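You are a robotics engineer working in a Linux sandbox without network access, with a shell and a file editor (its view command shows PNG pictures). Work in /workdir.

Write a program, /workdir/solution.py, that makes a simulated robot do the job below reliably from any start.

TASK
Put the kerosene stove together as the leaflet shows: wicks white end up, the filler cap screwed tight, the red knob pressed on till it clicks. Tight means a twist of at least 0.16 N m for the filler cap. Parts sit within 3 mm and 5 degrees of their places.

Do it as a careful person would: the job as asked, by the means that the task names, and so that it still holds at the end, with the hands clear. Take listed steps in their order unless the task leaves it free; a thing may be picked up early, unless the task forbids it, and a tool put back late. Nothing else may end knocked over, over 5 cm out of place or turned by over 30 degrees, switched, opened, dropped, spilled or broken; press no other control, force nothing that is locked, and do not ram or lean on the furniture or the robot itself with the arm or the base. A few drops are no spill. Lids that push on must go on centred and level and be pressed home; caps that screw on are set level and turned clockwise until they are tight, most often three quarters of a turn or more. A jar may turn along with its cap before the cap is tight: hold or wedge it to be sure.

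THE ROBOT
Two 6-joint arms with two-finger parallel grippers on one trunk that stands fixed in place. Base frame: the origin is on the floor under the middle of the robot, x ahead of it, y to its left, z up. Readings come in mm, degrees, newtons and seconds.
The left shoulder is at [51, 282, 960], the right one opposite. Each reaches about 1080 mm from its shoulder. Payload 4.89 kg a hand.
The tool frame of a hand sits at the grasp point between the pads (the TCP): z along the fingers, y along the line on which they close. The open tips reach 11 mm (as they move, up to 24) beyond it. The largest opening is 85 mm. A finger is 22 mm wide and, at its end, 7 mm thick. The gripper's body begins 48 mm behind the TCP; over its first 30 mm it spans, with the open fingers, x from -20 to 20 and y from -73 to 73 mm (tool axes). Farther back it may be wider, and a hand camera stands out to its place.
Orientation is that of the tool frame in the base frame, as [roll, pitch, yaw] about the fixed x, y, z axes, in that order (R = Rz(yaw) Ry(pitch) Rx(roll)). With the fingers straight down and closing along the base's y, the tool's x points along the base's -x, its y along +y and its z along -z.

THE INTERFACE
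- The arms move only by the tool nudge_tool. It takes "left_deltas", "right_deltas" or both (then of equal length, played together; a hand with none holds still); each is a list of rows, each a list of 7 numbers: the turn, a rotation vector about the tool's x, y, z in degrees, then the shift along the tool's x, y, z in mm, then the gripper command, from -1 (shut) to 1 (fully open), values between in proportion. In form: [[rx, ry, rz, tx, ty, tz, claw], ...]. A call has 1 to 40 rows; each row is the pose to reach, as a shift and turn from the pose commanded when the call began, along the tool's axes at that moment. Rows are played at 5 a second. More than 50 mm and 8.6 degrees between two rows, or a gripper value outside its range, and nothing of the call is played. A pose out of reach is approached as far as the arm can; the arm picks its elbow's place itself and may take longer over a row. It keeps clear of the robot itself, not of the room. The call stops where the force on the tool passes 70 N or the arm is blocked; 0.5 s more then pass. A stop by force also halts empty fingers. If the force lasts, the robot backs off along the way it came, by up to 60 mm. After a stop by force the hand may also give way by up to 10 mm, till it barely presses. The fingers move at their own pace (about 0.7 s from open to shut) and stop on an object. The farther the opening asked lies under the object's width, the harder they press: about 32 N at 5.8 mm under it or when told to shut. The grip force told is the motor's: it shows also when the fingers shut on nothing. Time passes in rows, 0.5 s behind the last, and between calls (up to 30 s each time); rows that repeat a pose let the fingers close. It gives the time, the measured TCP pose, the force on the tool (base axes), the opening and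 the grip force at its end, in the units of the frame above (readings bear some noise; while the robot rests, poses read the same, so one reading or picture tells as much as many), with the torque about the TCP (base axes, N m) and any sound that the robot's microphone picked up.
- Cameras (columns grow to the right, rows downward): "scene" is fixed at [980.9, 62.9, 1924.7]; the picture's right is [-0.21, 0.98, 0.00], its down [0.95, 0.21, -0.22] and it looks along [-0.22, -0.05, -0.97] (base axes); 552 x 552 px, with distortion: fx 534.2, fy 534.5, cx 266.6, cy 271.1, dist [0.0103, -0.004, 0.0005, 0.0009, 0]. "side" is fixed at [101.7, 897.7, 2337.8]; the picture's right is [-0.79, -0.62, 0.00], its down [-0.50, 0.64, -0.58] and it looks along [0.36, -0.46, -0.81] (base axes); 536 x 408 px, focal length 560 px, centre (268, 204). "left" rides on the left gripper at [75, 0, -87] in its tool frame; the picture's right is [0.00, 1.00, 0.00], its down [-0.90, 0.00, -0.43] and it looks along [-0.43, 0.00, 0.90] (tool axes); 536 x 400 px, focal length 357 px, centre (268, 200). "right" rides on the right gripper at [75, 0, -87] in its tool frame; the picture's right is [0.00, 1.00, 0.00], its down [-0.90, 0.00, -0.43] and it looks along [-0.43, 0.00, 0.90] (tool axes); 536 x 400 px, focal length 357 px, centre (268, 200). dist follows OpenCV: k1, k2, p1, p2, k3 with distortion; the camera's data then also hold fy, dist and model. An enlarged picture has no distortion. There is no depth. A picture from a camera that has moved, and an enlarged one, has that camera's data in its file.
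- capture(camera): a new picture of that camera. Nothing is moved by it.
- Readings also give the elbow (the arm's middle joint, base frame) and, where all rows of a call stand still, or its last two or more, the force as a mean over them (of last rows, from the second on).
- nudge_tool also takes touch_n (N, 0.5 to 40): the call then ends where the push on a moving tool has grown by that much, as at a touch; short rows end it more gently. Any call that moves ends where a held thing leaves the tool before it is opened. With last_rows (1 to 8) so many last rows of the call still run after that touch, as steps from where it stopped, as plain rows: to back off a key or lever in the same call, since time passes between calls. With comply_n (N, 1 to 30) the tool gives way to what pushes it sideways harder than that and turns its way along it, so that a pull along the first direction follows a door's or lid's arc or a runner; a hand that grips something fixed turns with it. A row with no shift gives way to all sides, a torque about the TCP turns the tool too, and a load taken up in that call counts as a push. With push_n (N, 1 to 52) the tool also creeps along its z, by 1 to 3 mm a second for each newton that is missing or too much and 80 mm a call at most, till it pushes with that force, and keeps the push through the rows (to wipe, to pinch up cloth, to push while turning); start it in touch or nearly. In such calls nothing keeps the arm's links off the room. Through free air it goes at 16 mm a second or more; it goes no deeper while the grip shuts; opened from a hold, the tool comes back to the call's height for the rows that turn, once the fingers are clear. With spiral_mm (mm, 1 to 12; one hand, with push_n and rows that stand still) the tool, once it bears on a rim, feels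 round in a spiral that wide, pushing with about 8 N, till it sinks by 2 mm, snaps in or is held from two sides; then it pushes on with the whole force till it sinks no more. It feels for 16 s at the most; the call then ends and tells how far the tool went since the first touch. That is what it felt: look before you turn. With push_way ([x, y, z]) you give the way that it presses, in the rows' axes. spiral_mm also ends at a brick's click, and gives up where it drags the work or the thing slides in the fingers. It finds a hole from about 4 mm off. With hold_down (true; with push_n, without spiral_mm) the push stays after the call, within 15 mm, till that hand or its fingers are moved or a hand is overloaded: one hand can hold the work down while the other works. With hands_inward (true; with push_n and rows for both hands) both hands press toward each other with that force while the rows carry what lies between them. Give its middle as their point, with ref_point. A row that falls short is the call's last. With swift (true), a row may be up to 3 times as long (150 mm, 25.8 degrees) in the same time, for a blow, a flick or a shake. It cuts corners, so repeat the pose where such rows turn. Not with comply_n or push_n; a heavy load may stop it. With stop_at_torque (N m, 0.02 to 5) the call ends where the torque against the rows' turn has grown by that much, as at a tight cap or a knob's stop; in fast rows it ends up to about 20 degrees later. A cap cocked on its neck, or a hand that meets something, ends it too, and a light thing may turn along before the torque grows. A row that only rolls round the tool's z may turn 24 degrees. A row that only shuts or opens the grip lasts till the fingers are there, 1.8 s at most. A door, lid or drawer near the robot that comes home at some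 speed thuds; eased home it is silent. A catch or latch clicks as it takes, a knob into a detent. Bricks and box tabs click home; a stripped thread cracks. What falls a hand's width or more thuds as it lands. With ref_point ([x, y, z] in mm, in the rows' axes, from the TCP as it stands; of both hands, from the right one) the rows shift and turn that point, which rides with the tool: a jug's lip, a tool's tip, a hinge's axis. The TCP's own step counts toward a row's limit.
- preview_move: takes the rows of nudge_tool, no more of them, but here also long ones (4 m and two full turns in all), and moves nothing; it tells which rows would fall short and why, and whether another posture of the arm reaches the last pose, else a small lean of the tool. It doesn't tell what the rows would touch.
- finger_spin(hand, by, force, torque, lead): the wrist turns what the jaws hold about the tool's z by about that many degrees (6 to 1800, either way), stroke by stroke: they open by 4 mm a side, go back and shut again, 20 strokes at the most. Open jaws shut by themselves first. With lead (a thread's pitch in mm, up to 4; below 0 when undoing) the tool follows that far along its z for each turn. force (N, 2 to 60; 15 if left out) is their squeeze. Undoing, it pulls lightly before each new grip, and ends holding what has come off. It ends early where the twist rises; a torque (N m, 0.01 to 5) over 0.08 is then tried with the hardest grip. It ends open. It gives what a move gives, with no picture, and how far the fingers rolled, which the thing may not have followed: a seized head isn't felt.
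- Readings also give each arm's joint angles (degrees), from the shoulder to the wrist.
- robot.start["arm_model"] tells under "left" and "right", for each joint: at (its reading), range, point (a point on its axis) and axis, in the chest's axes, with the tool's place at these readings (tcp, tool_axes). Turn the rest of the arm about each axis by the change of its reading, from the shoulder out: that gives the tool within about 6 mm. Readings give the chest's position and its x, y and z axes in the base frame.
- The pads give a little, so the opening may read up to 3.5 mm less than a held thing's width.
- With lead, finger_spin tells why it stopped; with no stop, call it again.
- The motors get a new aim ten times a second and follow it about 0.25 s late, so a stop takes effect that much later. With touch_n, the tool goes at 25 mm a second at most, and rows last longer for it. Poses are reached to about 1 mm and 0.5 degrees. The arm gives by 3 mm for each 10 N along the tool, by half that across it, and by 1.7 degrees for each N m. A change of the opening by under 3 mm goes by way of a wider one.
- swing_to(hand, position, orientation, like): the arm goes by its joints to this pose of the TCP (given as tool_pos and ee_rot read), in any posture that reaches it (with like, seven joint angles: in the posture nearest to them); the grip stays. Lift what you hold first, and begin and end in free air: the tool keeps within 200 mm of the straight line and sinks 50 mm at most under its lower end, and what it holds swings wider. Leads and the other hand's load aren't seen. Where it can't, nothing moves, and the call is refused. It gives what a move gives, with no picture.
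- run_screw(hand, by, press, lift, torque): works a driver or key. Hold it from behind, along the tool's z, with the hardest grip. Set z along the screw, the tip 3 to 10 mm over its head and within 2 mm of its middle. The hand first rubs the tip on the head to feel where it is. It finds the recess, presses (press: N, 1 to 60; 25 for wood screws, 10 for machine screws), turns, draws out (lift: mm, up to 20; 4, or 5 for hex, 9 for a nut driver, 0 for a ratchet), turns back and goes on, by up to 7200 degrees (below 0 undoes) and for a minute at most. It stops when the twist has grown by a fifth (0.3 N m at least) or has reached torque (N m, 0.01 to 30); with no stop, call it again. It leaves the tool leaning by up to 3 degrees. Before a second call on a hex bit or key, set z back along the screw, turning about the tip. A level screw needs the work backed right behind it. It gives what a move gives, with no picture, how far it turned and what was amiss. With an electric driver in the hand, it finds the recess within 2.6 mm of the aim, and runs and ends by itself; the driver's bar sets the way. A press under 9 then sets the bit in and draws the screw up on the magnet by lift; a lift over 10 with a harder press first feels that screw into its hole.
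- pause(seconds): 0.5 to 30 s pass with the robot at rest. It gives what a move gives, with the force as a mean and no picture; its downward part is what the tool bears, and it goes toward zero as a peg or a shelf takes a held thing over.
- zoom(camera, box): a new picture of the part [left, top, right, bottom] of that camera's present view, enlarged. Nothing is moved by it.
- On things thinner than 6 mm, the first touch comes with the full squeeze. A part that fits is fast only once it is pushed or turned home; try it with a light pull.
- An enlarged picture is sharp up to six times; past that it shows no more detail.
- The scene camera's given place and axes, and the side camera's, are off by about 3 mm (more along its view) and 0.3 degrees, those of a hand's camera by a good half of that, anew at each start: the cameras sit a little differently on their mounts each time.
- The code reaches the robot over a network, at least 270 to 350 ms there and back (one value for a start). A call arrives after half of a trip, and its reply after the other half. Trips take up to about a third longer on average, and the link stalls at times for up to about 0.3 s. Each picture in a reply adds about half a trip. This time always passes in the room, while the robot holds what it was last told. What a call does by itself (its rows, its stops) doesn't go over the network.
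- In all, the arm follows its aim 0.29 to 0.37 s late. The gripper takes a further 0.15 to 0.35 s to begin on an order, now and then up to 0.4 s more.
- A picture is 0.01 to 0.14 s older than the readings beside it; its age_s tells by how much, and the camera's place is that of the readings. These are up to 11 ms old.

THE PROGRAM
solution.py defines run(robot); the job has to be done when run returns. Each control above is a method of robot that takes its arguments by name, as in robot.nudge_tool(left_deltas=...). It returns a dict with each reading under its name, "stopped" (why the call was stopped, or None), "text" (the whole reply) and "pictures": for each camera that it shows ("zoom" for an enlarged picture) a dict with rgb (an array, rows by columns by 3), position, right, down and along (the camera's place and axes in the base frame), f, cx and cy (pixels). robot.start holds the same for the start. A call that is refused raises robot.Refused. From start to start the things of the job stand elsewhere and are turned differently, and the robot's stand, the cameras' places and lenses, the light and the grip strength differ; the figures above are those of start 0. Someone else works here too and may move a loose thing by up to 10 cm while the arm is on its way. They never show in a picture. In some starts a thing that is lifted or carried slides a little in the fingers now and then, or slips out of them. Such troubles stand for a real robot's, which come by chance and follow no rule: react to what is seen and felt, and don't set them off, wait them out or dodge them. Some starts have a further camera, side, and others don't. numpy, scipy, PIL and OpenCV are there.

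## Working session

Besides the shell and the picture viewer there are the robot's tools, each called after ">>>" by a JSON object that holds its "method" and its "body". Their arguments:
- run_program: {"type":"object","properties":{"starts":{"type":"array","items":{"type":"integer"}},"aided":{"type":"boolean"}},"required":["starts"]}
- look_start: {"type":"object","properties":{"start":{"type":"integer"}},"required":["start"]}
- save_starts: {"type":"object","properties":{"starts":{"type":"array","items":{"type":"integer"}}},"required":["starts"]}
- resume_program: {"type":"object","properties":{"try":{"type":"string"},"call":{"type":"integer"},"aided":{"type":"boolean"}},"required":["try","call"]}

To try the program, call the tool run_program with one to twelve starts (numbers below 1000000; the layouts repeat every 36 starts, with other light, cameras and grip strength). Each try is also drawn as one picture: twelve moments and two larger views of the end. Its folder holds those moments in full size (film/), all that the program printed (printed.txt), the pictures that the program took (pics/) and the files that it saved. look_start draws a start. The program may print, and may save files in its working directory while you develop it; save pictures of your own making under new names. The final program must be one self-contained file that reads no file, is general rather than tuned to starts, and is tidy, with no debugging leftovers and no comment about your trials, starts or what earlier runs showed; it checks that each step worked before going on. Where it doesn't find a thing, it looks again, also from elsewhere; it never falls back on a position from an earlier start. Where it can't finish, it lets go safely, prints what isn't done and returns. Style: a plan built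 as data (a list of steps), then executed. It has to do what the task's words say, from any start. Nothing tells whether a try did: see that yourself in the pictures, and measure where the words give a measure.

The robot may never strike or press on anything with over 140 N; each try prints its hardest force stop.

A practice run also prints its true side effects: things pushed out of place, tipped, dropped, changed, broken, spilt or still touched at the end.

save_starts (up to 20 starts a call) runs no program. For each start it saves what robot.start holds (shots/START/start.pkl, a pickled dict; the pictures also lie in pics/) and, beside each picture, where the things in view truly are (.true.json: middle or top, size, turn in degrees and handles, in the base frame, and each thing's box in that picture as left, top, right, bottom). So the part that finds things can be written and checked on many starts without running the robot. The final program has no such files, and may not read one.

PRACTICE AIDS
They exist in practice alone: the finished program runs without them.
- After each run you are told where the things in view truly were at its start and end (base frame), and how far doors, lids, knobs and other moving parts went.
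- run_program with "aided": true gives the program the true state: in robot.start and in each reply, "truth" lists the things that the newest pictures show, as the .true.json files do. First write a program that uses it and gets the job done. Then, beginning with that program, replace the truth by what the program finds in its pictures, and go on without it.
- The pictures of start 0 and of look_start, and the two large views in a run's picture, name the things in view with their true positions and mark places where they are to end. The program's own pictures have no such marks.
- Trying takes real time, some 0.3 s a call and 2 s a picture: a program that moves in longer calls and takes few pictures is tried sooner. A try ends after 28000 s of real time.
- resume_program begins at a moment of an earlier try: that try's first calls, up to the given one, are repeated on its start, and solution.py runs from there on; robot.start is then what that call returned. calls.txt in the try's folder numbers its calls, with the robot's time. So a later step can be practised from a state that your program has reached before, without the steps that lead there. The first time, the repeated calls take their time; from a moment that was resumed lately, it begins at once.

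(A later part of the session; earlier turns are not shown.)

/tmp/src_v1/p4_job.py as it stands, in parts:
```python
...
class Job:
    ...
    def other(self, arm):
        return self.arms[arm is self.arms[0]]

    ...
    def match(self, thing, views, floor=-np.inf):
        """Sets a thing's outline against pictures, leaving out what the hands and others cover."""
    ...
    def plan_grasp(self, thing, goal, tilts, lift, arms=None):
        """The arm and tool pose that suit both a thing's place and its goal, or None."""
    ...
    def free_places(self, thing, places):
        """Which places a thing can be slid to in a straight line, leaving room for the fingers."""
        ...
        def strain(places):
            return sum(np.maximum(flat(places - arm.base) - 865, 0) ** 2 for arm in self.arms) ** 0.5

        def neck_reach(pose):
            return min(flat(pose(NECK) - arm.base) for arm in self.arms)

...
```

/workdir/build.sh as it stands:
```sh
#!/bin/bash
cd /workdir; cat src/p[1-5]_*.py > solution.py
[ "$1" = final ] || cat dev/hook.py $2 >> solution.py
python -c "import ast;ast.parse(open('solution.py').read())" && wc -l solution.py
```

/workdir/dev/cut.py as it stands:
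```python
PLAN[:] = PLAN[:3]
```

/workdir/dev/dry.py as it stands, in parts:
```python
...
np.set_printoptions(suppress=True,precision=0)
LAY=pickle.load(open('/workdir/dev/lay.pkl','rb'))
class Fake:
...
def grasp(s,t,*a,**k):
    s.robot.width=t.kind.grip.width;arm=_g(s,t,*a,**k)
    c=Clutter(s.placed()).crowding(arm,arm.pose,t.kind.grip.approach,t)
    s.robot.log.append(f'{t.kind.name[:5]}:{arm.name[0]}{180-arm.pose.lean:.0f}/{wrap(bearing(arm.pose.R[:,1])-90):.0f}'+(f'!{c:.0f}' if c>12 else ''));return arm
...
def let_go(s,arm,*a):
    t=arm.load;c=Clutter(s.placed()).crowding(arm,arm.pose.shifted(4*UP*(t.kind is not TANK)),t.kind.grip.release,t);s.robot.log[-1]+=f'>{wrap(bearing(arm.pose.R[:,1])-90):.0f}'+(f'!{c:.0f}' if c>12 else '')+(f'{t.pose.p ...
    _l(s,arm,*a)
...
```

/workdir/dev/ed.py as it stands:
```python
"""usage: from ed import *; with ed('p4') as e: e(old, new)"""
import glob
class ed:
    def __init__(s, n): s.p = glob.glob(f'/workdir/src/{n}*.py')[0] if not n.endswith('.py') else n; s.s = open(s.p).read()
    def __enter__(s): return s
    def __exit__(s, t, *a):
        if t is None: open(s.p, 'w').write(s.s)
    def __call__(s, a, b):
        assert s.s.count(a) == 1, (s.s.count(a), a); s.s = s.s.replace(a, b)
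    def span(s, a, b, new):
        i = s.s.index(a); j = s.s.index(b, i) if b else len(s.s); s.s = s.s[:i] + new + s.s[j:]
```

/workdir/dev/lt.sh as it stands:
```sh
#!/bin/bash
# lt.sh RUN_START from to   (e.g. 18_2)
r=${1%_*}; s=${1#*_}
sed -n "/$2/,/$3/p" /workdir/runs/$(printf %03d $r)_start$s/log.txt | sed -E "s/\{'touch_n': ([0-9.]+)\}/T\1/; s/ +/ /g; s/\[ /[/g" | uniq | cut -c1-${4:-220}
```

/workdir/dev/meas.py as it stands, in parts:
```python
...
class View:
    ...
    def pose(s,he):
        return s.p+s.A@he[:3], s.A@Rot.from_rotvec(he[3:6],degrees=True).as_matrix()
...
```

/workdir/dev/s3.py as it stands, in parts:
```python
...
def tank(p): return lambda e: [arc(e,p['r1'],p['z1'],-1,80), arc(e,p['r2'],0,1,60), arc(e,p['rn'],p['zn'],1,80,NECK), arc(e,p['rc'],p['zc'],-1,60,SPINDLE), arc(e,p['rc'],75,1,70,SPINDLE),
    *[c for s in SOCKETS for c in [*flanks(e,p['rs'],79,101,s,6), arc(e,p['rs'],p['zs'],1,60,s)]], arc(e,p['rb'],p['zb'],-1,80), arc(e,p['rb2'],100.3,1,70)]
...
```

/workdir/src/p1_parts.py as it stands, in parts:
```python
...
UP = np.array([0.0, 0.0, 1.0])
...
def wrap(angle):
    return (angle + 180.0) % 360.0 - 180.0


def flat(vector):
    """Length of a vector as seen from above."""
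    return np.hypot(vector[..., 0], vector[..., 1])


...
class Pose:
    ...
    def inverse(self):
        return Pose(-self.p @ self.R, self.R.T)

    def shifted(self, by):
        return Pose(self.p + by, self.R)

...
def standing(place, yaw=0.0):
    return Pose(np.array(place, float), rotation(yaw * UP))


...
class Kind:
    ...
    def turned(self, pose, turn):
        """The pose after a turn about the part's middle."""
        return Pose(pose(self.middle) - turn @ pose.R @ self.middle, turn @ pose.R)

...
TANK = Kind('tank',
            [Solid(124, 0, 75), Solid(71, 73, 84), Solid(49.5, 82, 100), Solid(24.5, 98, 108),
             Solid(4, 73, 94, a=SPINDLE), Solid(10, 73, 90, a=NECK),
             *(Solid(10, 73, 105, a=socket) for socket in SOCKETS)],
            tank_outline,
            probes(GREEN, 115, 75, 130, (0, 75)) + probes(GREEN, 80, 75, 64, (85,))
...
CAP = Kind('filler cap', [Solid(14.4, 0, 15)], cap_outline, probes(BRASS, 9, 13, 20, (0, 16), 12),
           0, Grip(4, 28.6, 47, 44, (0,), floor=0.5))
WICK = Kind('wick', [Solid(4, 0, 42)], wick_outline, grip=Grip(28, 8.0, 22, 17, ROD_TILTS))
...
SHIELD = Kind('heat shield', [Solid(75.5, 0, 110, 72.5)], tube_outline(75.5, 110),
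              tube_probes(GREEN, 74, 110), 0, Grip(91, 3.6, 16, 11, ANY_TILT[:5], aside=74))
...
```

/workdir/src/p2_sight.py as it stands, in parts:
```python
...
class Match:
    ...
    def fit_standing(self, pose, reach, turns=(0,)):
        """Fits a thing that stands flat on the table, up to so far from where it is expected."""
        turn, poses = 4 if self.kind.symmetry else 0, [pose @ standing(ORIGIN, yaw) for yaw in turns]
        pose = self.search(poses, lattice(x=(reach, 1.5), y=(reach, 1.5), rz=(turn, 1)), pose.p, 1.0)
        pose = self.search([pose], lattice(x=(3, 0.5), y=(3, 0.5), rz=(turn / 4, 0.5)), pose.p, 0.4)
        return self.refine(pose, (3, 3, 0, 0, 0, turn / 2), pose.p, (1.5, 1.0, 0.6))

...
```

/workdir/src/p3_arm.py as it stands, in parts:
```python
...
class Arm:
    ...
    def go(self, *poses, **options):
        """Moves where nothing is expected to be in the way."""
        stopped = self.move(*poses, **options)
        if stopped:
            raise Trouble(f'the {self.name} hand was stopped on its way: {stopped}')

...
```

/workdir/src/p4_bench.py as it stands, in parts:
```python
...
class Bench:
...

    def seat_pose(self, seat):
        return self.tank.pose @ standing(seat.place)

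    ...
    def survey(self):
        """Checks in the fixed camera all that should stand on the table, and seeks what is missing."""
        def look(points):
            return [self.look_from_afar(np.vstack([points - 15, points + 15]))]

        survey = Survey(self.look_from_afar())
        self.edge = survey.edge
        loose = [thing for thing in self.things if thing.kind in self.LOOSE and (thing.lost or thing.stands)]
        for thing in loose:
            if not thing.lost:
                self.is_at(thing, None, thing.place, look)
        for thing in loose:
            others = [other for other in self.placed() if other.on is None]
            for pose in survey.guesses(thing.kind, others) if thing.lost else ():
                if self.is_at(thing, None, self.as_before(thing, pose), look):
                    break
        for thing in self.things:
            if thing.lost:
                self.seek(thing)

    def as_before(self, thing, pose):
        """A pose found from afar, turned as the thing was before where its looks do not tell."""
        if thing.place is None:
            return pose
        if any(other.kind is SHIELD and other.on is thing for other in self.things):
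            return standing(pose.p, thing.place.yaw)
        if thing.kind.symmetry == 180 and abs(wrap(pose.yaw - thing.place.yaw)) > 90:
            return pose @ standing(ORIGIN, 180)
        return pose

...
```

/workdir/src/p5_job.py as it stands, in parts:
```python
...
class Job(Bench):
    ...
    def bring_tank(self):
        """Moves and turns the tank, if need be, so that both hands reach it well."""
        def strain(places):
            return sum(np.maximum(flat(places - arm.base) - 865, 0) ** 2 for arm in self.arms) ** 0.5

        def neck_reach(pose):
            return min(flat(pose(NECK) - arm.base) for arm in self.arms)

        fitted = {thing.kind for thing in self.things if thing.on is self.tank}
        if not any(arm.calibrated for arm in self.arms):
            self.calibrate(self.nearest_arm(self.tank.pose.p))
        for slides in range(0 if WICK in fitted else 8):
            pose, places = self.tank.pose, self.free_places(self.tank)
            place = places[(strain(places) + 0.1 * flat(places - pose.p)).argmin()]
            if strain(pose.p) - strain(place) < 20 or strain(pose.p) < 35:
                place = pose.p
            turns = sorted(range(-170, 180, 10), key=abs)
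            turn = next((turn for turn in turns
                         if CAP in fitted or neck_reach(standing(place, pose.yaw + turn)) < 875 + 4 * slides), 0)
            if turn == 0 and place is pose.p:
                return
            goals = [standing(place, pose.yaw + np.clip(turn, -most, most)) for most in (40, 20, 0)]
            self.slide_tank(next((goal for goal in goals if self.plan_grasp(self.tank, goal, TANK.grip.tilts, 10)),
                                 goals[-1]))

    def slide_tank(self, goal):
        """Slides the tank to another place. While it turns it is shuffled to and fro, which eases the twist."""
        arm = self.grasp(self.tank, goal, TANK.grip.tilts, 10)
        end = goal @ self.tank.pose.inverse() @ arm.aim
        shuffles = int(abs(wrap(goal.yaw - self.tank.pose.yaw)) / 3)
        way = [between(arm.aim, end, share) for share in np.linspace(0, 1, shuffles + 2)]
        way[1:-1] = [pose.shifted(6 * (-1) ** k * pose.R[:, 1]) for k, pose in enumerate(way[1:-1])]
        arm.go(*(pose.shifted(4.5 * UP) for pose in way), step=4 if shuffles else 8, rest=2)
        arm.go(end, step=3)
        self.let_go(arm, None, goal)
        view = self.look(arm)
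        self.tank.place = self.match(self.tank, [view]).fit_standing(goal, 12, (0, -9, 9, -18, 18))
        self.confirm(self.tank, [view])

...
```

```bash
cd /workdir && for s in 54 90; do dev/lt.sh 26_$s "CAL" "do not agree" 170 | head -50; done
```

```text
 CAL right [0.3 -0.3 -1.2] [-1.3 1.2 -0.3] [0.04, 0.05, 0.01] [934.5 -67.1 740.0 lean 0.0 yaw -176.3] scene [-3.7 4.7 0. ]
 24r t46 n13 [933.4 -67. 892.8] F[0.8 0.3 -0.3] g62.3/0 
 see tank [17] 0.94/325 [934.5 -67.1 740.0 lean 0.0 yaw -176.3]
 26r t50 n8 [935.2 -66.4 862.6] F[0.2 0. -0.1] g62.3/0 T4 
 27r t52 n2 [935.2 -66.8 863.2] F[0.9 -0.1 3. ] g47.9/24 
 GRASP tank right head 14 tilt 15 gap 47.9 hold [32.3 0. 118.3]
 28r t61 n40 [920. -25.6 864.7] F[4.5 -7.6 -5.8] g47.9/24 
 29r t64 n10 [919.1 -19.4 864.7] F[0.1 -7. -5.9] g48.4/24 
 30r t66 n3 [919.2 -19.3 864.7] F[-3.8 -6.6 1.9] g48.4/24 
 31r t68 n2 [919.2 -19.2 864.7] F[0.2 0.5 0.1] g62.5/0 
 32r t70 n4 [918.6 -17.1 894.9] F[0.8 0.2 -0.1] g62.5/0 
 see tank [18] 0.82/301 [915.9 -23.4 740.0 lean 0.0 yaw -120.3]
== calibrate the hand cameras (60s real, call 33)
 34r t77 n22 [399.4 -327.4 1037.5] F[0.7 -0.6 -0.4] g62.5/0 
 35l t83 n20 [838.9 15.8 1011.1] F[-0.1 -0.4 -0.4] g85.5/0 
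 see tank [19] 0.59/531 [915.2 -25.8 740.5 lean 0.4 yaw -120.7]
 37l t87 n9 [905.2 30. 934.3] F[0.3 -0.3 -0.1] g85.5/0 
 see tank [20] 0.53/492 [914.3 -24.8 740.4 lean 0.2 yaw -121.1]
 39l t91 n9 [875.7 -2.5 917.4] F[0.5 -0.1 -0.4] g85.5/0 
 see tank [21] 0.58/474 [915.8 -25.7 740.2 lean 0.2 yaw -120.6]
 41l t95 n9 [867.4 -43.4 934.2] F[0. -0.8 0.7] g85.5/0 
 see tank [22] 0.56/495 [917.4 -25.3 740.0 lean 0.2 yaw -120.6]
 43l t100 n14 [789.4 218.5 1095. ] F[0. -0.2 0. ] g85.5/0 
 see tank [23] 0.59/496 [914.2 -26.3 739.4 lean 0.2 yaw -120.9]
 see tank [19] 0.58/531 [916.1 -23.7 740.0 lean 0.0 yaw -120.7]
 see tank [20] 0.54/492 [916.1 -23.7 740.0 lean 0.0 yaw -120.7]
 see tank [21] 0.55/474 [916.1 -23.7 740.0 lean 0.0 yaw -120.7]
 see tank [22] 0.55/494 [916.1 -23.7 740.0 lean 0.0 yaw -120.7]
 see tank [23] 0.59/496 [916.1 -23.7 740.0 lean 0.0 yaw -120.7]
calibrate the hand cameras: the views of the tank do not agree
 CAL left [-0.4 -1.3 0.4] [0.4 -1.2 -0.1] [-0.08, 0.27, -0.01] [919.3 -19.2 740.0 lean 0.0 yaw -156.0] scene [-3.7 4.7 0. ]
The stove is put together.
END 391s real
 CAL right [0.1 0.3 -0.8] [2.2 1.1 -1.3] [-0.09, 0.08, -0.1] [934.5 -66.9 740.0 lean 0.0 yaw -176.2] scene [3.8 -5. 0. ]
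 24r t46 n13 [936.2 -66.3 891.9] F[1.1 0.4 0. ] g62.2/0 
 see tank [17] 0.88/313 [934.5 -67.1 740.0 lean 0.0 yaw -176.2]
 26r t50 n8 [934.2 -67. 861.6] F[1.3 0.1 -0.1] g62.2/0 T4 
 27r t52 n2 [934.3 -66.8 863.4] F[-0.5 -0.2 3. ] g48.1/28 
 GRASP tank right head 14 tilt 15 gap 48.1 hold [31.2 0. 117.5]
 28r t61 n40 [919.5 -27.7 863.6] F[7.7 -6.5 -6. ] g48.4/28 
 29r t64 n10 [918.1 -20.1 863.6] F[0.3 -5.1 -4.2] g48.4/28 
 30r t66 n3 [918.1 -20.1 863.6] F[-1.1 -3.4 3.4] g48.4/28 
 31r t68 n2 [918.1 -20.1 863.6] F[0.7 0.9 0.3] g62.0/0 
 32r t70 n4 [918.1 -18. 893.7] F[0.2 -0.4 0.5] g62.0/0 
 see tank [18] 0.76/308 [916.6 -22.2 740.0 lean 0.0 yaw -118.4]
== calibrate the hand cameras (59s real, call 33)
 34r t77 n22 [400.8 -329.5 1039.7] F[-0.6 0.4 0.3] g62.0/0 
 35l t82 n20 [840.9 16.7 1010.2] F[0.1 -0.1 -0.5] g85.3/0 
 see tank [19] 0.60/529 [916.9 -20.5 741.4 lean 0.1 yaw -118.6]
 37l t86 n9 [904.2 30.4 933.7] F[-0.4 0.3 -0.1] g85.3/0 
 see tank [20] 0.60/490 [917.9 -20.5 741.3 lean 0.1 yaw -118.2]
 39l t90 n9 [875.2 -1.1 917.7] F[1. 0.3 0.6] g85.3/0 
 see tank [21] 0.56/478 [915.9 -20.1 741.1 lean 0.1 yaw -118.6]
 41l t94 n9 [867.6 -43. 934.6] F[0.3 -0.2 0.7] g85.3/0 
 see tank [22] 0.60/492 [914.9 -21.3 741.3 lean 0.1 yaw -118.3]
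 43l t99 n14 [790.8 218.4 1094.6] F[-0.5 -0.4 -0.1] g85.3/0 
 see tank [23] 0.59/496 [917.8 -20.5 740.0 lean 0.1 yaw -118.5]
 see tank [19] 0.56/529 [916.8 -22.2 740.0 lean 0.0 yaw -118.4]
 see tank [20] 0.59/490 [916.8 -22.2 740.0 lean 0.0 yaw -118.4]
 see tank [21] 0.51/477 [916.8 -22.2 740.0 lean 0.0 yaw -118.4]
 see tank [22] 0.58/492 [916.8 -22.2 740.0 lean 0.0 yaw -118.4]
 see tank [23] 0.58/496 [916.8 -22.2 740.0 lean 0.0 yaw -118.4]
calibrate the hand cameras: the views of the tank do not agree
```

```bash
cd /workdir && cat > /tmp/e.py <<'EOF'
import sys; sys.path.insert(0,'/workdir/dev')
from ed import *
with ed('p5') as e:
    e("""        end = goal @ self.tank.pose.inverse() @ arm.aim
        shuffles = int(abs(wrap(goal.yaw - self.tank.pose.yaw)) / 3)
""","""        end, turn = goal @ self.tank.pose.inverse() @ arm.aim, wrap(goal.yaw - self.tank.pose.yaw)
        shuffles = int(abs(turn) / 3)
""")
    e("""        self.tank.place = self.match(self.tank, [view]).fit_standing(goal, 12, (0, -9, 9, -18, 18))
""","""        lags = np.arange(min(-turn, 0) - 8, max(-turn, 0) + 9, 8)
        self.tank.place = self.match(self.tank, [view]).fit_standing(goal, 12, lags)
""")
    e("        fitted = {thing.kind for thing in self.things if thing.on is self.tank}\n", "")
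    e("if WICK in fitted else", "if WICK in self.fitted() else")
    e("if CAP in fitted or", "if CAP in self.fitted() or")
with ed('p4') as e:
    e("""    def seat_pose(self, seat):""", """    def fitted(self):
        return {thing.kind for thing in self.things if thing.on is self.tank}

    def seat_pose(self, seat):""")
    e("""        for thing in loose:
            if not thing.lost:
""","""        # A bare tank is found anew: its outline alone does not tell which way it is turned.
        self.tank.lost |= not self.fitted()
        for thing in loose:
            if not thing.lost:
""")
    e("if any(other.kind is SHIELD and other.on is thing for other in self.things):", "if thing is self.tank and SHIELD in self.fitted():")
EOF
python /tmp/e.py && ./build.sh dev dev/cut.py
```

```text
1895 solution.py
```

>>> {"method": "run_program", "body": {"starts": [54,90,126,51]}}

```text
start 54: the program ran to its end; ended at 230 s after 98 calls; force stops 0; side effects: none; picture: runs/027_start54/film.png
truly, at the start (base frame, mm): stove tank middle [934.0, -67.0, 794.0], turned -86.0 degrees; wick middle [742.0, -251.0, 766.0], turned -98.0 degrees; wick middle [737.0, -287.0, 766.0], turned -98.0 degrees; wick middle [732.0, -322.0, 766.0], turned -98.0 degrees; wick middle [727.0, -358.0, 766.0], turned -98.0 degrees; wick middle [779.0, -256.0, 766.0], turned -98.0 degrees; wick middle [775.0, -292.0, 766.0], turned -98.0 degrees; wick middle [770.0, -327.0, 766.0], turned -98.0 degrees; wick middle [765.0, -363.0, 766.0], turned -98.0 degrees; inner chimney middle [772.0, -530.0, 777.0], turned -22.0 degrees; outer chimney middle [965.0, -478.0, 787.0], turned -17.0 degrees; heat shield middle [993.0, -310.0, 795.0], turned 83.0 degrees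; flame spreader middle [734.0, -79.0, 753.0], turned -68.0 degrees; stove post middle [713.0, 348.0, 818.0], turned -89.0 degrees; stove post middle [715.0, 302.0, 818.0], turned -89.0 degrees; stove post middle [716.0, 256.0, 818.0], turned -89.0 degrees
truly, at the end (base frame, mm): stove tank middle [916.0, -23.0, 794.0], turned -75.0 degrees; wick middle [742.0, -251.0, 766.0], turned -98.0 degrees; wick middle [737.0, -287.0, 766.0], turned -98.0 degrees; wick middle [732.0, -322.0, 766.0], turned -98.0 degrees; wick middle [727.0, -358.0, 766.0], turned -98.0 degrees; wick middle [779.0, -256.0, 766.0], turned -98.0 degrees; wick middle [775.0, -292.0, 766.0], turned -98.0 degrees; wick middle [770.0, -327.0, 766.0], turned -98.0 degrees; wick middle [765.0, -363.0, 766.0], turned -98.0 degrees; inner chimney middle [772.0, -530.0, 777.0], turned -22.0 degrees; outer chimney middle [965.0, -478.0, 787.0], turned -17.0 degrees; heat shield middle [993.0, -310.0, 795.0], turned 83.0 degrees; flame spreader middle [734.0, -79.0, 753.0], turned -68.0 degrees; stove post middle [713.0, 348.0, 818.0], turned -89.0 degrees; stove post middle [715.0, 302.0, 818.0], turned -89.0 degrees; stove post middle [716.0, 256.0, 818.0], turned -89.0 degrees
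The stove is put together. #36
END 179s real #36

start 90: the program ran to its end; ended at 311 s after 149 calls; force stops 0; side effects: none; picture: runs/027_start90/film.png
truly, at the start (base frame, mm): stove tank middle [934.0, -67.0, 794.0], turned -86.0 degrees; wick middle [742.0, -251.0, 766.0], turned -98.0 degrees; wick middle [737.0, -287.0, 766.0], turned -98.0 degrees; wick middle [732.0, -322.0, 766.0], turned -98.0 degrees; wick middle [727.0, -358.0, 766.0], turned -98.0 degrees; wick middle [779.0, -256.0, 766.0], turned -98.0 degrees; wick middle [775.0, -292.0, 766.0], turned -98.0 degrees; wick middle [770.0, -327.0, 766.0], turned -98.0 degrees; wick middle [765.0, -363.0, 766.0], turned -98.0 degrees; inner chimney middle [772.0, -530.0, 777.0], turned -22.0 degrees; outer chimney middle [965.0, -478.0, 787.0], turned -17.0 degrees; heat shield middle [993.0, -310.0, 795.0], turned 83.0 degrees; flame spreader middle [734.0, -79.0, 753.0], turned -68.0 degrees; stove post middle [713.0, 348.0, 818.0], turned -89.0 degrees; stove post middle [715.0, 302.0, 818.0], turned -89.0 degrees; stove post middle [716.0, 256.0, 818.0], turned -89.0 degrees
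truly, at the end (base frame, mm): stove tank middle [920.0, -18.0, 794.0], turned -61.0 degrees; wick middle [742.0, -251.0, 766.0], turned -98.0 degrees; wick middle [737.0, -287.0, 766.0], turned -98.0 degrees; wick middle [732.0, -322.0, 766.0], turned -98.0 degrees; wick middle [727.0, -358.0, 766.0], turned -98.0 degrees; wick middle [779.0, -256.0, 766.0], turned -98.0 degrees; wick middle [775.0, -292.0, 766.0], turned -98.0 degrees; wick middle [770.0, -327.0, 766.0], turned -98.0 degrees; wick middle [765.0, -363.0, 766.0], turned -98.0 degrees; inner chimney middle [772.0, -530.0, 777.0], turned -22.0 degrees; outer chimney middle [965.0, -478.0, 787.0], turned -17.0 degrees; heat shield middle [993.0, -310.0, 795.0], turned 83.0 degrees; flame spreader middle [734.0, -79.0, 753.0], turned -68.0 degrees; stove post middle [713.0, 348.0, 818.0], turned -89.0 degrees; stove post middle [715.0, 302.0, 818.0], turned -89.0 degrees; stove post middle [716.0, 256.0, 818.0], turned -89.0 degrees
bring the tank within reach: the tank is not where it was expected #18
bring the tank within reach: the tank slipped out of the fingers #30
bring the tank within reach: the tank slipped out of the fingers #42
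bring the tank within reach: the tank slipped out of the fingers #54
The stove is put together. #80
END 247s real #80

start 126: the program ran to its end; ended at 167 s after 71 calls; force stops 0; side effects: none; picture: runs/027_start126/film.png
truly, at the start (base frame, mm): stove tank middle [934.0, -67.0, 794.0], turned -86.0 degrees; wick middle [742.0, -251.0, 766.0], turned -98.0 degrees; wick middle [737.0, -287.0, 766.0], turned -98.0 degrees; wick middle [732.0, -322.0, 766.0], turned -98.0 degrees; wick middle [727.0, -358.0, 766.0], turned -98.0 degrees; wick middle [779.0, -256.0, 766.0], turned -98.0 degrees; wick middle [775.0, -292.0, 766.0], turned -98.0 degrees; wick middle [770.0, -327.0, 766.0], turned -98.0 degrees; wick middle [765.0, -363.0, 766.0], turned -98.0 degrees; inner chimney middle [772.0, -530.0, 777.0], turned -22.0 degrees; outer chimney middle [965.0, -478.0, 787.0], turned -17.0 degrees; heat shield middle [993.0, -310.0, 795.0], turned 83.0 degrees; flame spreader middle [734.0, -79.0, 753.0], turned -68.0 degrees; stove post middle [713.0, 348.0, 818.0], turned -89.0 degrees; stove post middle [715.0, 302.0, 818.0], turned -89.0 degrees; stove post middle [716.0, 256.0, 818.0], turned -89.0 degrees
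truly, at the end (base frame, mm): stove tank middle [917.0, -23.0, 794.0], turned -66.0 degrees; wick middle [742.0, -251.0, 766.0], turned -98.0 degrees; wick middle [737.0, -287.0, 766.0], turned -98.0 degrees; wick middle [732.0, -322.0, 766.0], turned -98.0 degrees; wick middle [727.0, -358.0, 766.0], turned -98.0 degrees; wick middle [779.0, -256.0, 766.0], turned -98.0 degrees; wick middle [775.0, -292.0, 766.0], turned -98.0 degrees; wick middle [770.0, -327.0, 766.0], turned -98.0 degrees; wick middle [765.0, -363.0, 766.0], turned -98.0 degrees; inner chimney middle [772.0, -530.0, 777.0], turned -22.0 degrees; outer chimney middle [965.0, -478.0, 787.0], turned -17.0 degrees; heat shield middle [993.0, -310.0, 795.0], turned 83.0 degrees; flame spreader middle [734.0, -79.0, 753.0], turned -68.0 degrees; stove post middle [713.0, 348.0, 818.0], turned -89.0 degrees; stove post middle [715.0, 302.0, 818.0], turned -89.0 degrees; stove post middle [716.0, 256.0, 818.0], turned -89.0 degrees
The stove is put together. #30
END 142s real #30

start 51: the program ran to its end; ended at 227 s after 98 calls; force stops 0; side effects: none; picture: runs/027_start51/film.png
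truly, at the start (base frame, mm): stove tank middle [864.0, 49.0, 794.0], turned -178.0 degrees; wick middle [659.0, -128.0, 766.0], turned -95.0 degrees; wick middle [655.0, -164.0, 766.0], turned -95.0 degrees; wick middle [652.0, -200.0, 766.0], turned -95.0 degrees; wick middle [649.0, -236.0, 766.0], turned -95.0 degrees; wick middle [696.0, -132.0, 766.0], turned -95.0 degrees; wick middle [693.0, -168.0, 766.0], turned -95.0 degrees; wick middle [690.0, -204.0, 766.0], turned -95.0 degrees; wick middle [686.0, -239.0, 766.0], turned -95.0 degrees; inner chimney middle [792.0, -171.0, 777.0], turned -72.0 degrees; outer chimney middle [1128.0, -305.0, 787.0], turned 146.0 degrees; heat shield middle [960.0, -179.0, 795.0], turned -91.0 degrees; flame spreader middle [782.0, -332.0, 753.0], turned -71.0 degrees; stove post middle [688.0, 504.0, 818.0], turned -93.0 degrees; stove post middle [685.0, 458.0, 818.0], turned -93.0 degrees; stove post middle [683.0, 412.0, 818.0], turned -93.0 degrees
truly, at the end (base frame, mm): stove tank middle [804.0, 25.0, 794.0], turned -151.0 degrees; wick middle [696.0, -132.0, 766.0], turned -95.0 degrees; inner chimney middle [792.0, -171.0, 777.0], turned -72.0 degrees; outer chimney middle [1128.0, -305.0, 787.0], turned 146.0 degrees; heat shield middle [960.0, -179.0, 795.0], turned -91.0 degrees; flame spreader middle [782.0, -332.0, 753.0], turned -71.0 degrees; stove post middle [688.0, 504.0, 818.0], turned -93.0 degrees; stove post middle [685.0, 458.0, 818.0], turned -93.0 degrees; stove post middle [683.0, 412.0, 818.0], turned -93.0 degrees; stove post middle [680.0, 366.0, 818.0], turned -93.0 degrees; pan support middle [893.0, 406.0, 751.0], turned -159.0 degrees; filler cap middle [681.0, 221.0, 748.0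], turned -146.0 degrees; wick knob middle [666.0, -369.0, 749.0], turned 96.0 degrees; wick block middle [673.0, -184.0, 748.0], turned -95.0 degrees; post block middle [684.0, 435.0, 755.0], turned -93.0 degrees
The stove is put together. #36
END 175s real #36
```

```bash
cd /workdir && for s in 54 90 51; do echo == $s; dev/lt.sh 27_$s "CAL" "calibrate the" 150 | grep -A1 "GRASP\|slipped\|expected\|n40\|^ *[0-9]*[lr] t[0-9]* n4 .* g62" | grep "see tank\|GRASP\|slipped\|expected\|/2[0-9]\|/3[0-9]" | cut -c1-120 | head -32; done
```

```text
== 54
 GRASP tank right head 14 tilt 15 gap 48.2 hold [32.1 0. 118.1]
 28r t62 n40 [920.2 -26. 864.3] F[6.2 -5.7 -6.4] g48.2/24 
 29r t65 n10 [919.6 -19.4 864.4] F[-2.2 -5.1 -2.4] g48.2/24 
 see tank [18] 0.85/392 [917.2 -22.4 740.0 lean 0.0 yaw -165.8]
 GRASP tank right head 14 tilt 15 gap 48.8 hold [31.5 -0. 116.1]
 38r t89 n25 [917.3 -22.4 863.4] F[0.2 -1.8 3.4] g48.8/24 
 see tank [20] 0.88/381 [917.1 -22.6 740.0 lean 0.0 yaw -165.7]
 see tank [21] 0.89/295 [917.0 -22.3 740.0 lean 0.0 yaw -165.7]
 GRASP tank right head 14 tilt 15 gap 49.0 hold [32.6 -0. 116. ]
 47r t112 n26 [918.4 -21.5 863.4] F[-0.3 1.5 3.1] g49.0/24 
 see tank [22] 0.87/382 [916.8 -22.6 740.0 lean 0.0 yaw -165.6]
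 see tank [23] 0.90/300 [916.8 -22.7 740.0 lean 0.0 yaw -165.6]
 GRASP tank right head 14 tilt 15 gap 48.7 hold [31.2 0. 116.5]
 56r t133 n25 [916.7 -22.6 863.5] F[1.1 1.3 2.3] g48.7/24 
 see tank [24] 0.89/374 [916.7 -22.6 740.0 lean 0.0 yaw -165.4]
 see tank [25] 0.89/301 [916.6 -22.8 740.0 lean 0.0 yaw -165.4]
 GRASP tank right head 15 tilt 15 gap 48.9 hold [31.2 -0. 116.3]
 65r t153 n16 [916.3 -22.8 863.5] F[-4.7 -2.7 3. ] g48.0/22 
 GRASP tank right head 15 tilt 15 gap 48.6 hold [32.2 0. 116.3]
 74r t173 n16 [916.6 -22.5 863.4] F[-1.1 -0.1 2.5] g47.9/22 
 see tank [28] 0.89/318 [916.9 -22.8 740.0 lean 0.0 yaw -165.4]
 GRASP tank right head 15 tilt 15 gap 48.8 hold [32.4 0. 116. ]
 83r t193 n16 [917.9 -22. 863.4] F[0. 0.7 2.8] g47.9/22 
 see tank [30] 0.91/317 [916.4 -22.6 740.0 lean 0.0 yaw -165.3]
== 90
bring the tank within reach: the tank is not where it was expected
 GRASP tank right head 14 tilt 29 gap 48.1 hold [54.9 0. 109.6]
bring the tank within reach: the tank slipped out of the fingers
 44r t86 n5 [944.9 -45.6 1015. ] F[0. -0.4 -0.6] g0.1/20 
 GRASP tank right head 13 tilt 23 gap 48.9 hold [44. 0. 113.]
bring the tank within reach: the tank slipped out of the fingers
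 GRASP tank right head 16 tilt 22 gap 48.7 hold [44.7 0. 114. ]
bring the tank within reach: the tank slipped out of the fingers
 GRASP tank right head 17 tilt 15 gap 48.8 hold [32. 0. 119.]
 98r t195 n34 [920.6 -15.6 865. ] F[-6. 0.7 -6.4] g48.8/27 
 see tank [66] 0.84/380 [920.0 -16.7 740.0 lean 0.0 yaw -153.0]
 GRASP tank right head 17 tilt 15 gap 48.3 hold [32.2 0. 116.1]
 107r t216 n16 [921.5 -17.4 863.1] F[-1.1 1.5 4.7] g48.9/28 
 see tank [68] 0.89/309 [919.9 -18.3 740.0 lean 0.0 yaw -152.2]
 GRASP tank right head 18 tilt 15 gap 48.2 hold [31.6 0. 116.2]
 116r t236 n15 [920. -18.2 863.3] F[0.4 0.3 2.7] g48.9/28 
 see tank [70] 0.89/306 [919.6 -18.4 740.0 lean 0.0 yaw -151.2]
 GRASP tank right head 19 tilt 15 gap 48.3 hold [32.3 0. 116.1]
 125r t256 n15 [920.8 -17.3 863.2] F[-0.8 3.1 6.6] g48.8/28 
 see tank [72] 0.88/298 [919.3 -17.9 740.0 lean 0.0 yaw -150.9]
 GRASP tank right head 19 tilt 15 gap 48.7 hold [30.8 -0. 116.5]
 134r t275 n15 [919.5 -18.2 863.4] F[1.7 -1.9 2.3] g48.7/27 
 see tank [74] 0.90/309 [919.4 -18.4 740.0 lean 0.0 yaw -150.6]
== 51
 GRASP tank left head -19 tilt 0 gap 48.6 hold [5.3 0. 119.9]
 28l t62 n40 [819.4 35.1 861.3] F[4.8 -2.6 -2.5] g48.7/34 
 29l t66 n12 [807. 29.6 861.8] F[2.7 6.7 -1.1] g48.7/36 
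 see tank [18] 0.83/379 [806.1 29.3 740.0 lean 0.0 yaw 116.9]
 GRASP tank left head -23 tilt 0 gap 49.0 hold [5.6 0. 118.5]
 38l t89 n25 [812. 27.4 861.5] F[1.7 3.5 1. ] g48.5/35 
 GRASP tank left head -22 tilt 0 gap 49.1 hold [5. 0. 118.4]
 47l t112 n25 [810.4 26.6 861.2] F[1.4 -1.5 2. ] g48.4/34 
 see tank [22] 0.83/410 [805.1 26.6 740.0 lean 0.0 yaw 118.2]
 see tank [23] 0.79/385 [804.7 26.7 740.0 lean 0.0 yaw 118.2]
 GRASP tank left head -22 tilt 0 gap 48.7 hold [4.8 0. 118.4]
 56l t133 n25 [810.1 25.9 861.2] F[2. 2.5 1.8] g48.6/34 
 see tank [24] 0.81/406 [804.1 26.2 740.0 lean 0.0 yaw 118.6]
 see tank [25] 0.79/385 [804.4 26.2 740.0 lean 0.0 yaw 118.6]
 GRASP tank left head -21 tilt 0 gap 48.8 hold [5.6 0. 118.4]
 65l t153 n15 [809.6 25.3 861.4] F[1. -0.3 3.1] g48.8/36 
 see tank [26] 0.80/401 [804.4 26.2 740.0 lean 0.0 yaw 118.8]
 GRASP tank left head -21 tilt 0 gap 48.7 hold [6. 0. 118.2]
 74l t172 n15 [810.3 24.7 861.2] F[1. 0.4 3.1] g48.7/35 
 see tank [28] 0.79/404 [804.3 25.8 740.0 lean 0.0 yaw 119.1]
 GRASP tank left head -21 tilt 0 gap 49.0 hold [5.5 -0. 118.4]
 83l t192 n15 [809.9 24.1 861.3] F[0.8 0.8 3.6] g49.0/35 
 see tank [30] 0.80/401 [803.9 25.2 740.0 lean 0.0 yaw 119.4]
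```

```bash
cd /workdir && cat > /tmp/e.py <<'EOF'
import sys; sys.path.insert(0,'/workdir/dev')
from ed import *
with ed('p5') as e:
    e.span("        for slides in range(0 if WICK", "        self.let_go(arm, None, goal)", '''        for slides in range(0 if WICK in self.fitted() else 10):
            pose, places = self.tank.pose, self.free_places(self.tank)
            distances = flat(places - pose.p)
            cost = strain(places) + 0.1 * distances
            place = places[cost.argmin()]
            if strain(pose.p) - strain(place) < 20 or strain(pose.p) < 35:
                place = pose.p
            turn = next((turn for turn in sorted(range(-170, 180, 10), key=abs) if CAP in self.fitted()
                         or neck_reach(standing(place, pose.yaw + turn)) < 880 + 2 * slides), 0)
            if turn == 0 and place is pose.p:
                return
            if turn and flat(place - pose.p) < 30:
                # The fingers can turn it only while it slides.
                place = places[(cost + 10 * np.maximum(50 - distances, 0)).argmin()]
            goals = [standing(place, pose.yaw + np.clip(turn, -most, most)) for most in (40, 20, 0)]
            self.slide_tank(next((goal for goal in goals if self.plan_grasp(self.tank, goal, TANK.grip.tilts, 10)),
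                                 goals[-1]))

    def slide_tank(self, goal):
        """Slides the tank to another place, taking some of its weight off the table. It may lag in its turn."""
        arm = self.grasp(self.tank, goal, TANK.grip.tilts, 10)
        end, turn = goal @ self.tank.pose.inverse() @ arm.aim, wrap(goal.yaw - self.tank.pose.yaw)
        arm.go(arm.aim.shifted(5.5 * UP), step=3)
        arm.go(end.shifted(5.5 * UP), step=8, rest=2)
        arm.go(end, step=3)
''')
EOF
python /tmp/e.py && ./build.sh dev dev/cut.py
```

```text
1897 solution.py
```

>>> {"method": "run_program", "body": {"starts": [54,90,51,162]}}

```text
start 54: the program ran to its end; ended at 148 s after 74 calls; force stops 0; side effects: none; picture: runs/028_start54/film.png
truly, at the start (base frame, mm): stove tank middle [934.0, -67.0, 794.0], turned -86.0 degrees; wick middle [742.0, -251.0, 766.0], turned -98.0 degrees; wick middle [737.0, -287.0, 766.0], turned -98.0 degrees; wick middle [732.0, -322.0, 766.0], turned -98.0 degrees; wick middle [727.0, -358.0, 766.0], turned -98.0 degrees; wick middle [779.0, -256.0, 766.0], turned -98.0 degrees; wick middle [775.0, -292.0, 766.0], turned -98.0 degrees; wick middle [770.0, -327.0, 766.0], turned -98.0 degrees; wick middle [765.0, -363.0, 766.0], turned -98.0 degrees; inner chimney middle [772.0, -530.0, 777.0], turned -22.0 degrees; outer chimney middle [965.0, -478.0, 787.0], turned -17.0 degrees; heat shield middle [993.0, -310.0, 795.0], turned 83.0 degrees; flame spreader middle [734.0, -79.0, 753.0], turned -68.0 degrees; stove post middle [713.0, 348.0, 818.0], turned -89.0 degrees; stove post middle [715.0, 302.0, 818.0], turned -89.0 degrees; stove post middle [716.0, 256.0, 818.0], turned -89.0 degrees
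truly, at the end (base frame, mm): stove tank middle [916.0, -24.0, 794.0], turned -35.0 degrees; wick middle [742.0, -251.0, 766.0], turned -98.0 degrees; wick middle [737.0, -287.0, 766.0], turned -98.0 degrees; wick middle [732.0, -322.0, 766.0], turned -98.0 degrees; wick middle [727.0, -358.0, 766.0], turned -98.0 degrees; wick middle [779.0, -256.0, 766.0], turned -98.0 degrees; wick middle [775.0, -292.0, 766.0], turned -98.0 degrees; wick middle [770.0, -327.0, 766.0], turned -98.0 degrees; wick middle [765.0, -363.0, 766.0], turned -98.0 degrees; inner chimney middle [772.0, -530.0, 777.0], turned -22.0 degrees; outer chimney middle [965.0, -478.0, 787.0], turned -17.0 degrees; heat shield middle [993.0, -310.0, 795.0], turned 83.0 degrees; flame spreader middle [734.0, -79.0, 753.0], turned -68.0 degrees; stove post middle [713.0, 348.0, 818.0], turned -89.0 degrees; stove post middle [715.0, 302.0, 818.0], turned -89.0 degrees; stove post middle [716.0, 256.0, 818.0], turned -89.0 degrees
bring the tank within reach: the tank slipped out of the fingers #18
The stove is put together. #38
END 106s real #38

start 90: the program ran to its end; ended at 161 s after 81 calls; force stops 0; side effects: none; picture: runs/028_start90/film.png
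truly, at the start (base frame, mm): stove tank middle [934.0, -67.0, 794.0], turned -86.0 degrees; wick middle [742.0, -251.0, 766.0], turned -98.0 degrees; wick middle [737.0, -287.0, 766.0], turned -98.0 degrees; wick middle [732.0, -322.0, 766.0], turned -98.0 degrees; wick middle [727.0, -358.0, 766.0], turned -98.0 degrees; wick middle [779.0, -256.0, 766.0], turned -98.0 degrees; wick middle [775.0, -292.0, 766.0], turned -98.0 degrees; wick middle [770.0, -327.0, 766.0], turned -98.0 degrees; wick middle [765.0, -363.0, 766.0], turned -98.0 degrees; inner chimney middle [772.0, -530.0, 777.0], turned -22.0 degrees; outer chimney middle [965.0, -478.0, 787.0], turned -17.0 degrees; heat shield middle [993.0, -310.0, 795.0], turned 83.0 degrees; flame spreader middle [734.0, -79.0, 753.0], turned -68.0 degrees; stove post middle [713.0, 348.0, 818.0], turned -89.0 degrees; stove post middle [715.0, 302.0, 818.0], turned -89.0 degrees; stove post middle [716.0, 256.0, 818.0], turned -89.0 degrees
truly, at the end (base frame, mm): stove tank middle [918.0, -29.0, 794.0], turned -55.0 degrees; wick middle [742.0, -251.0, 766.0], turned -98.0 degrees; wick middle [737.0, -287.0, 766.0], turned -98.0 degrees; wick middle [732.0, -322.0, 766.0], turned -98.0 degrees; wick middle [727.0, -358.0, 766.0], turned -98.0 degrees; wick middle [779.0, -256.0, 766.0], turned -98.0 degrees; wick middle [775.0, -292.0, 766.0], turned -98.0 degrees; wick middle [770.0, -327.0, 766.0], turned -98.0 degrees; wick middle [765.0, -363.0, 766.0], turned -98.0 degrees; inner chimney middle [772.0, -530.0, 777.0], turned -22.0 degrees; outer chimney middle [965.0, -478.0, 787.0], turned -17.0 degrees; heat shield middle [993.0, -310.0, 795.0], turned 83.0 degrees; flame spreader middle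 [734.0, -79.0, 753.0], turned -68.0 degrees; stove post middle [713.0, 348.0, 818.0], turned -89.0 degrees; stove post middle [715.0, 302.0, 818.0], turned -89.0 degrees; stove post middle [716.0, 256.0, 818.0], turned -89.0 degrees
bring the tank within reach: the fingers met something above the tank #22
The stove is put together. #40
END 115s real #40

start 51: the program ran to its end; ended at 116 s after 54 calls; force stops 0; side effects: none; picture: runs/028_start51/film.png
truly, at the start (base frame, mm): stove tank middle [864.0, 49.0, 794.0], turned -178.0 degrees; wick middle [659.0, -128.0, 766.0], turned -95.0 degrees; wick middle [655.0, -164.0, 766.0], turned -95.0 degrees; wick middle [652.0, -200.0, 766.0], turned -95.0 degrees; wick middle [649.0, -236.0, 766.0], turned -95.0 degrees; wick middle [696.0, -132.0, 766.0], turned -95.0 degrees; wick middle [693.0, -168.0, 766.0], turned -95.0 degrees; wick middle [690.0, -204.0, 766.0], turned -95.0 degrees; wick middle [686.0, -239.0, 766.0], turned -95.0 degrees; inner chimney middle [792.0, -171.0, 777.0], turned -72.0 degrees; outer chimney middle [1128.0, -305.0, 787.0], turned 146.0 degrees; heat shield middle [960.0, -179.0, 795.0], turned -91.0 degrees; flame spreader middle [782.0, -332.0, 753.0], turned -71.0 degrees; stove post middle [688.0, 504.0, 818.0], turned -93.0 degrees; stove post middle [685.0, 458.0, 818.0], turned -93.0 degrees; stove post middle [683.0, 412.0, 818.0], turned -93.0 degrees
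truly, at the end (base frame, mm): stove tank middle [762.0, 42.0, 794.0], turned -136.0 degrees; wick middle [696.0, -132.0, 766.0], turned -95.0 degrees; inner chimney middle [792.0, -171.0, 777.0], turned -72.0 degrees; outer chimney middle [1128.0, -305.0, 787.0], turned 146.0 degrees; heat shield middle [960.0, -179.0, 795.0], turned -91.0 degrees; flame spreader middle [782.0, -332.0, 753.0], turned -71.0 degrees; stove post middle [688.0, 504.0, 818.0], turned -93.0 degrees; stove post middle [685.0, 458.0, 818.0], turned -93.0 degrees; stove post middle [683.0, 412.0, 818.0], turned -93.0 degrees; stove post middle [680.0, 366.0, 818.0], turned -93.0 degrees; pan support middle [893.0, 406.0, 751.0], turned -159.0 degrees; filler cap middle [681.0, 221.0, 748.0], turned -146.0 degrees; wick knob middle [666.0, -369.0, 749.0], turned 96.0 degrees; wick block middle [673.0, -184.0, 748.0], turned -95.0 degrees; post block middle [684.0, 435.0, 755.0], turned -93.0 degrees
The stove is put together. #26
END 84s real #26

start 162: the program ran to its end; ended at 138 s after 65 calls; force stops 0; side effects: none; picture: runs/028_start162/film.png
truly, at the start (base frame, mm): stove tank middle [934.0, -67.0, 794.0], turned -86.0 degrees; wick middle [742.0, -251.0, 766.0], turned -98.0 degrees; wick middle [737.0, -287.0, 766.0], turned -98.0 degrees; wick middle [732.0, -322.0, 766.0], turned -98.0 degrees; wick middle [727.0, -358.0, 766.0], turned -98.0 degrees; wick middle [779.0, -256.0, 766.0], turned -98.0 degrees; wick middle [775.0, -292.0, 766.0], turned -98.0 degrees; wick middle [770.0, -327.0, 766.0], turned -98.0 degrees; wick middle [765.0, -363.0, 766.0], turned -98.0 degrees; inner chimney middle [772.0, -530.0, 777.0], turned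 -22.0 degrees; outer chimney middle [965.0, -478.0, 787.0], turned -17.0 degrees; heat shield middle [993.0, -310.0, 795.0], turned 83.0 degrees; flame spreader middle [734.0, -79.0, 753.0], turned -68.0 degrees; stove post middle [713.0, 348.0, 818.0], turned -89.0 degrees; stove post middle [715.0, 302.0, 818.0], turned -89.0 degrees; stove post middle [716.0, 256.0, 818.0], turned -89.0 degrees
truly, at the end (base frame, mm): stove tank middle [909.0, -13.0, 794.0], turned -49.0 degrees; wick middle [742.0, -251.0, 766.0], turned -98.0 degrees; wick middle [737.0, -287.0, 766.0], turned -98.0 degrees; wick middle [732.0, -322.0, 766.0], turned -98.0 degrees; wick middle [727.0, -358.0, 766.0], turned -98.0 degrees; wick middle [779.0, -256.0, 766.0], turned -98.0 degrees; wick middle [775.0, -292.0, 766.0], turned -98.0 degrees; wick middle [770.0, -327.0, 766.0], turned -98.0 degrees; wick middle [765.0, -363.0, 766.0], turned -98.0 degrees; inner chimney middle [772.0, -530.0, 777.0], turned -22.0 degrees; outer chimney middle [965.0, -478.0, 787.0], turned -17.0 degrees; heat shield middle [993.0, -310.0, 795.0], turned 83.0 degrees; flame spreader middle [734.0, -79.0, 753.0], turned -68.0 degrees; stove post middle [713.0, 348.0, 818.0], turned -89.0 degrees; stove post middle [715.0, 302.0, 818.0], turned -89.0 degrees; stove post middle [716.0, 256.0, 818.0], turned -89.0 degrees
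The stove is put together. #28
END 98s real #28
```

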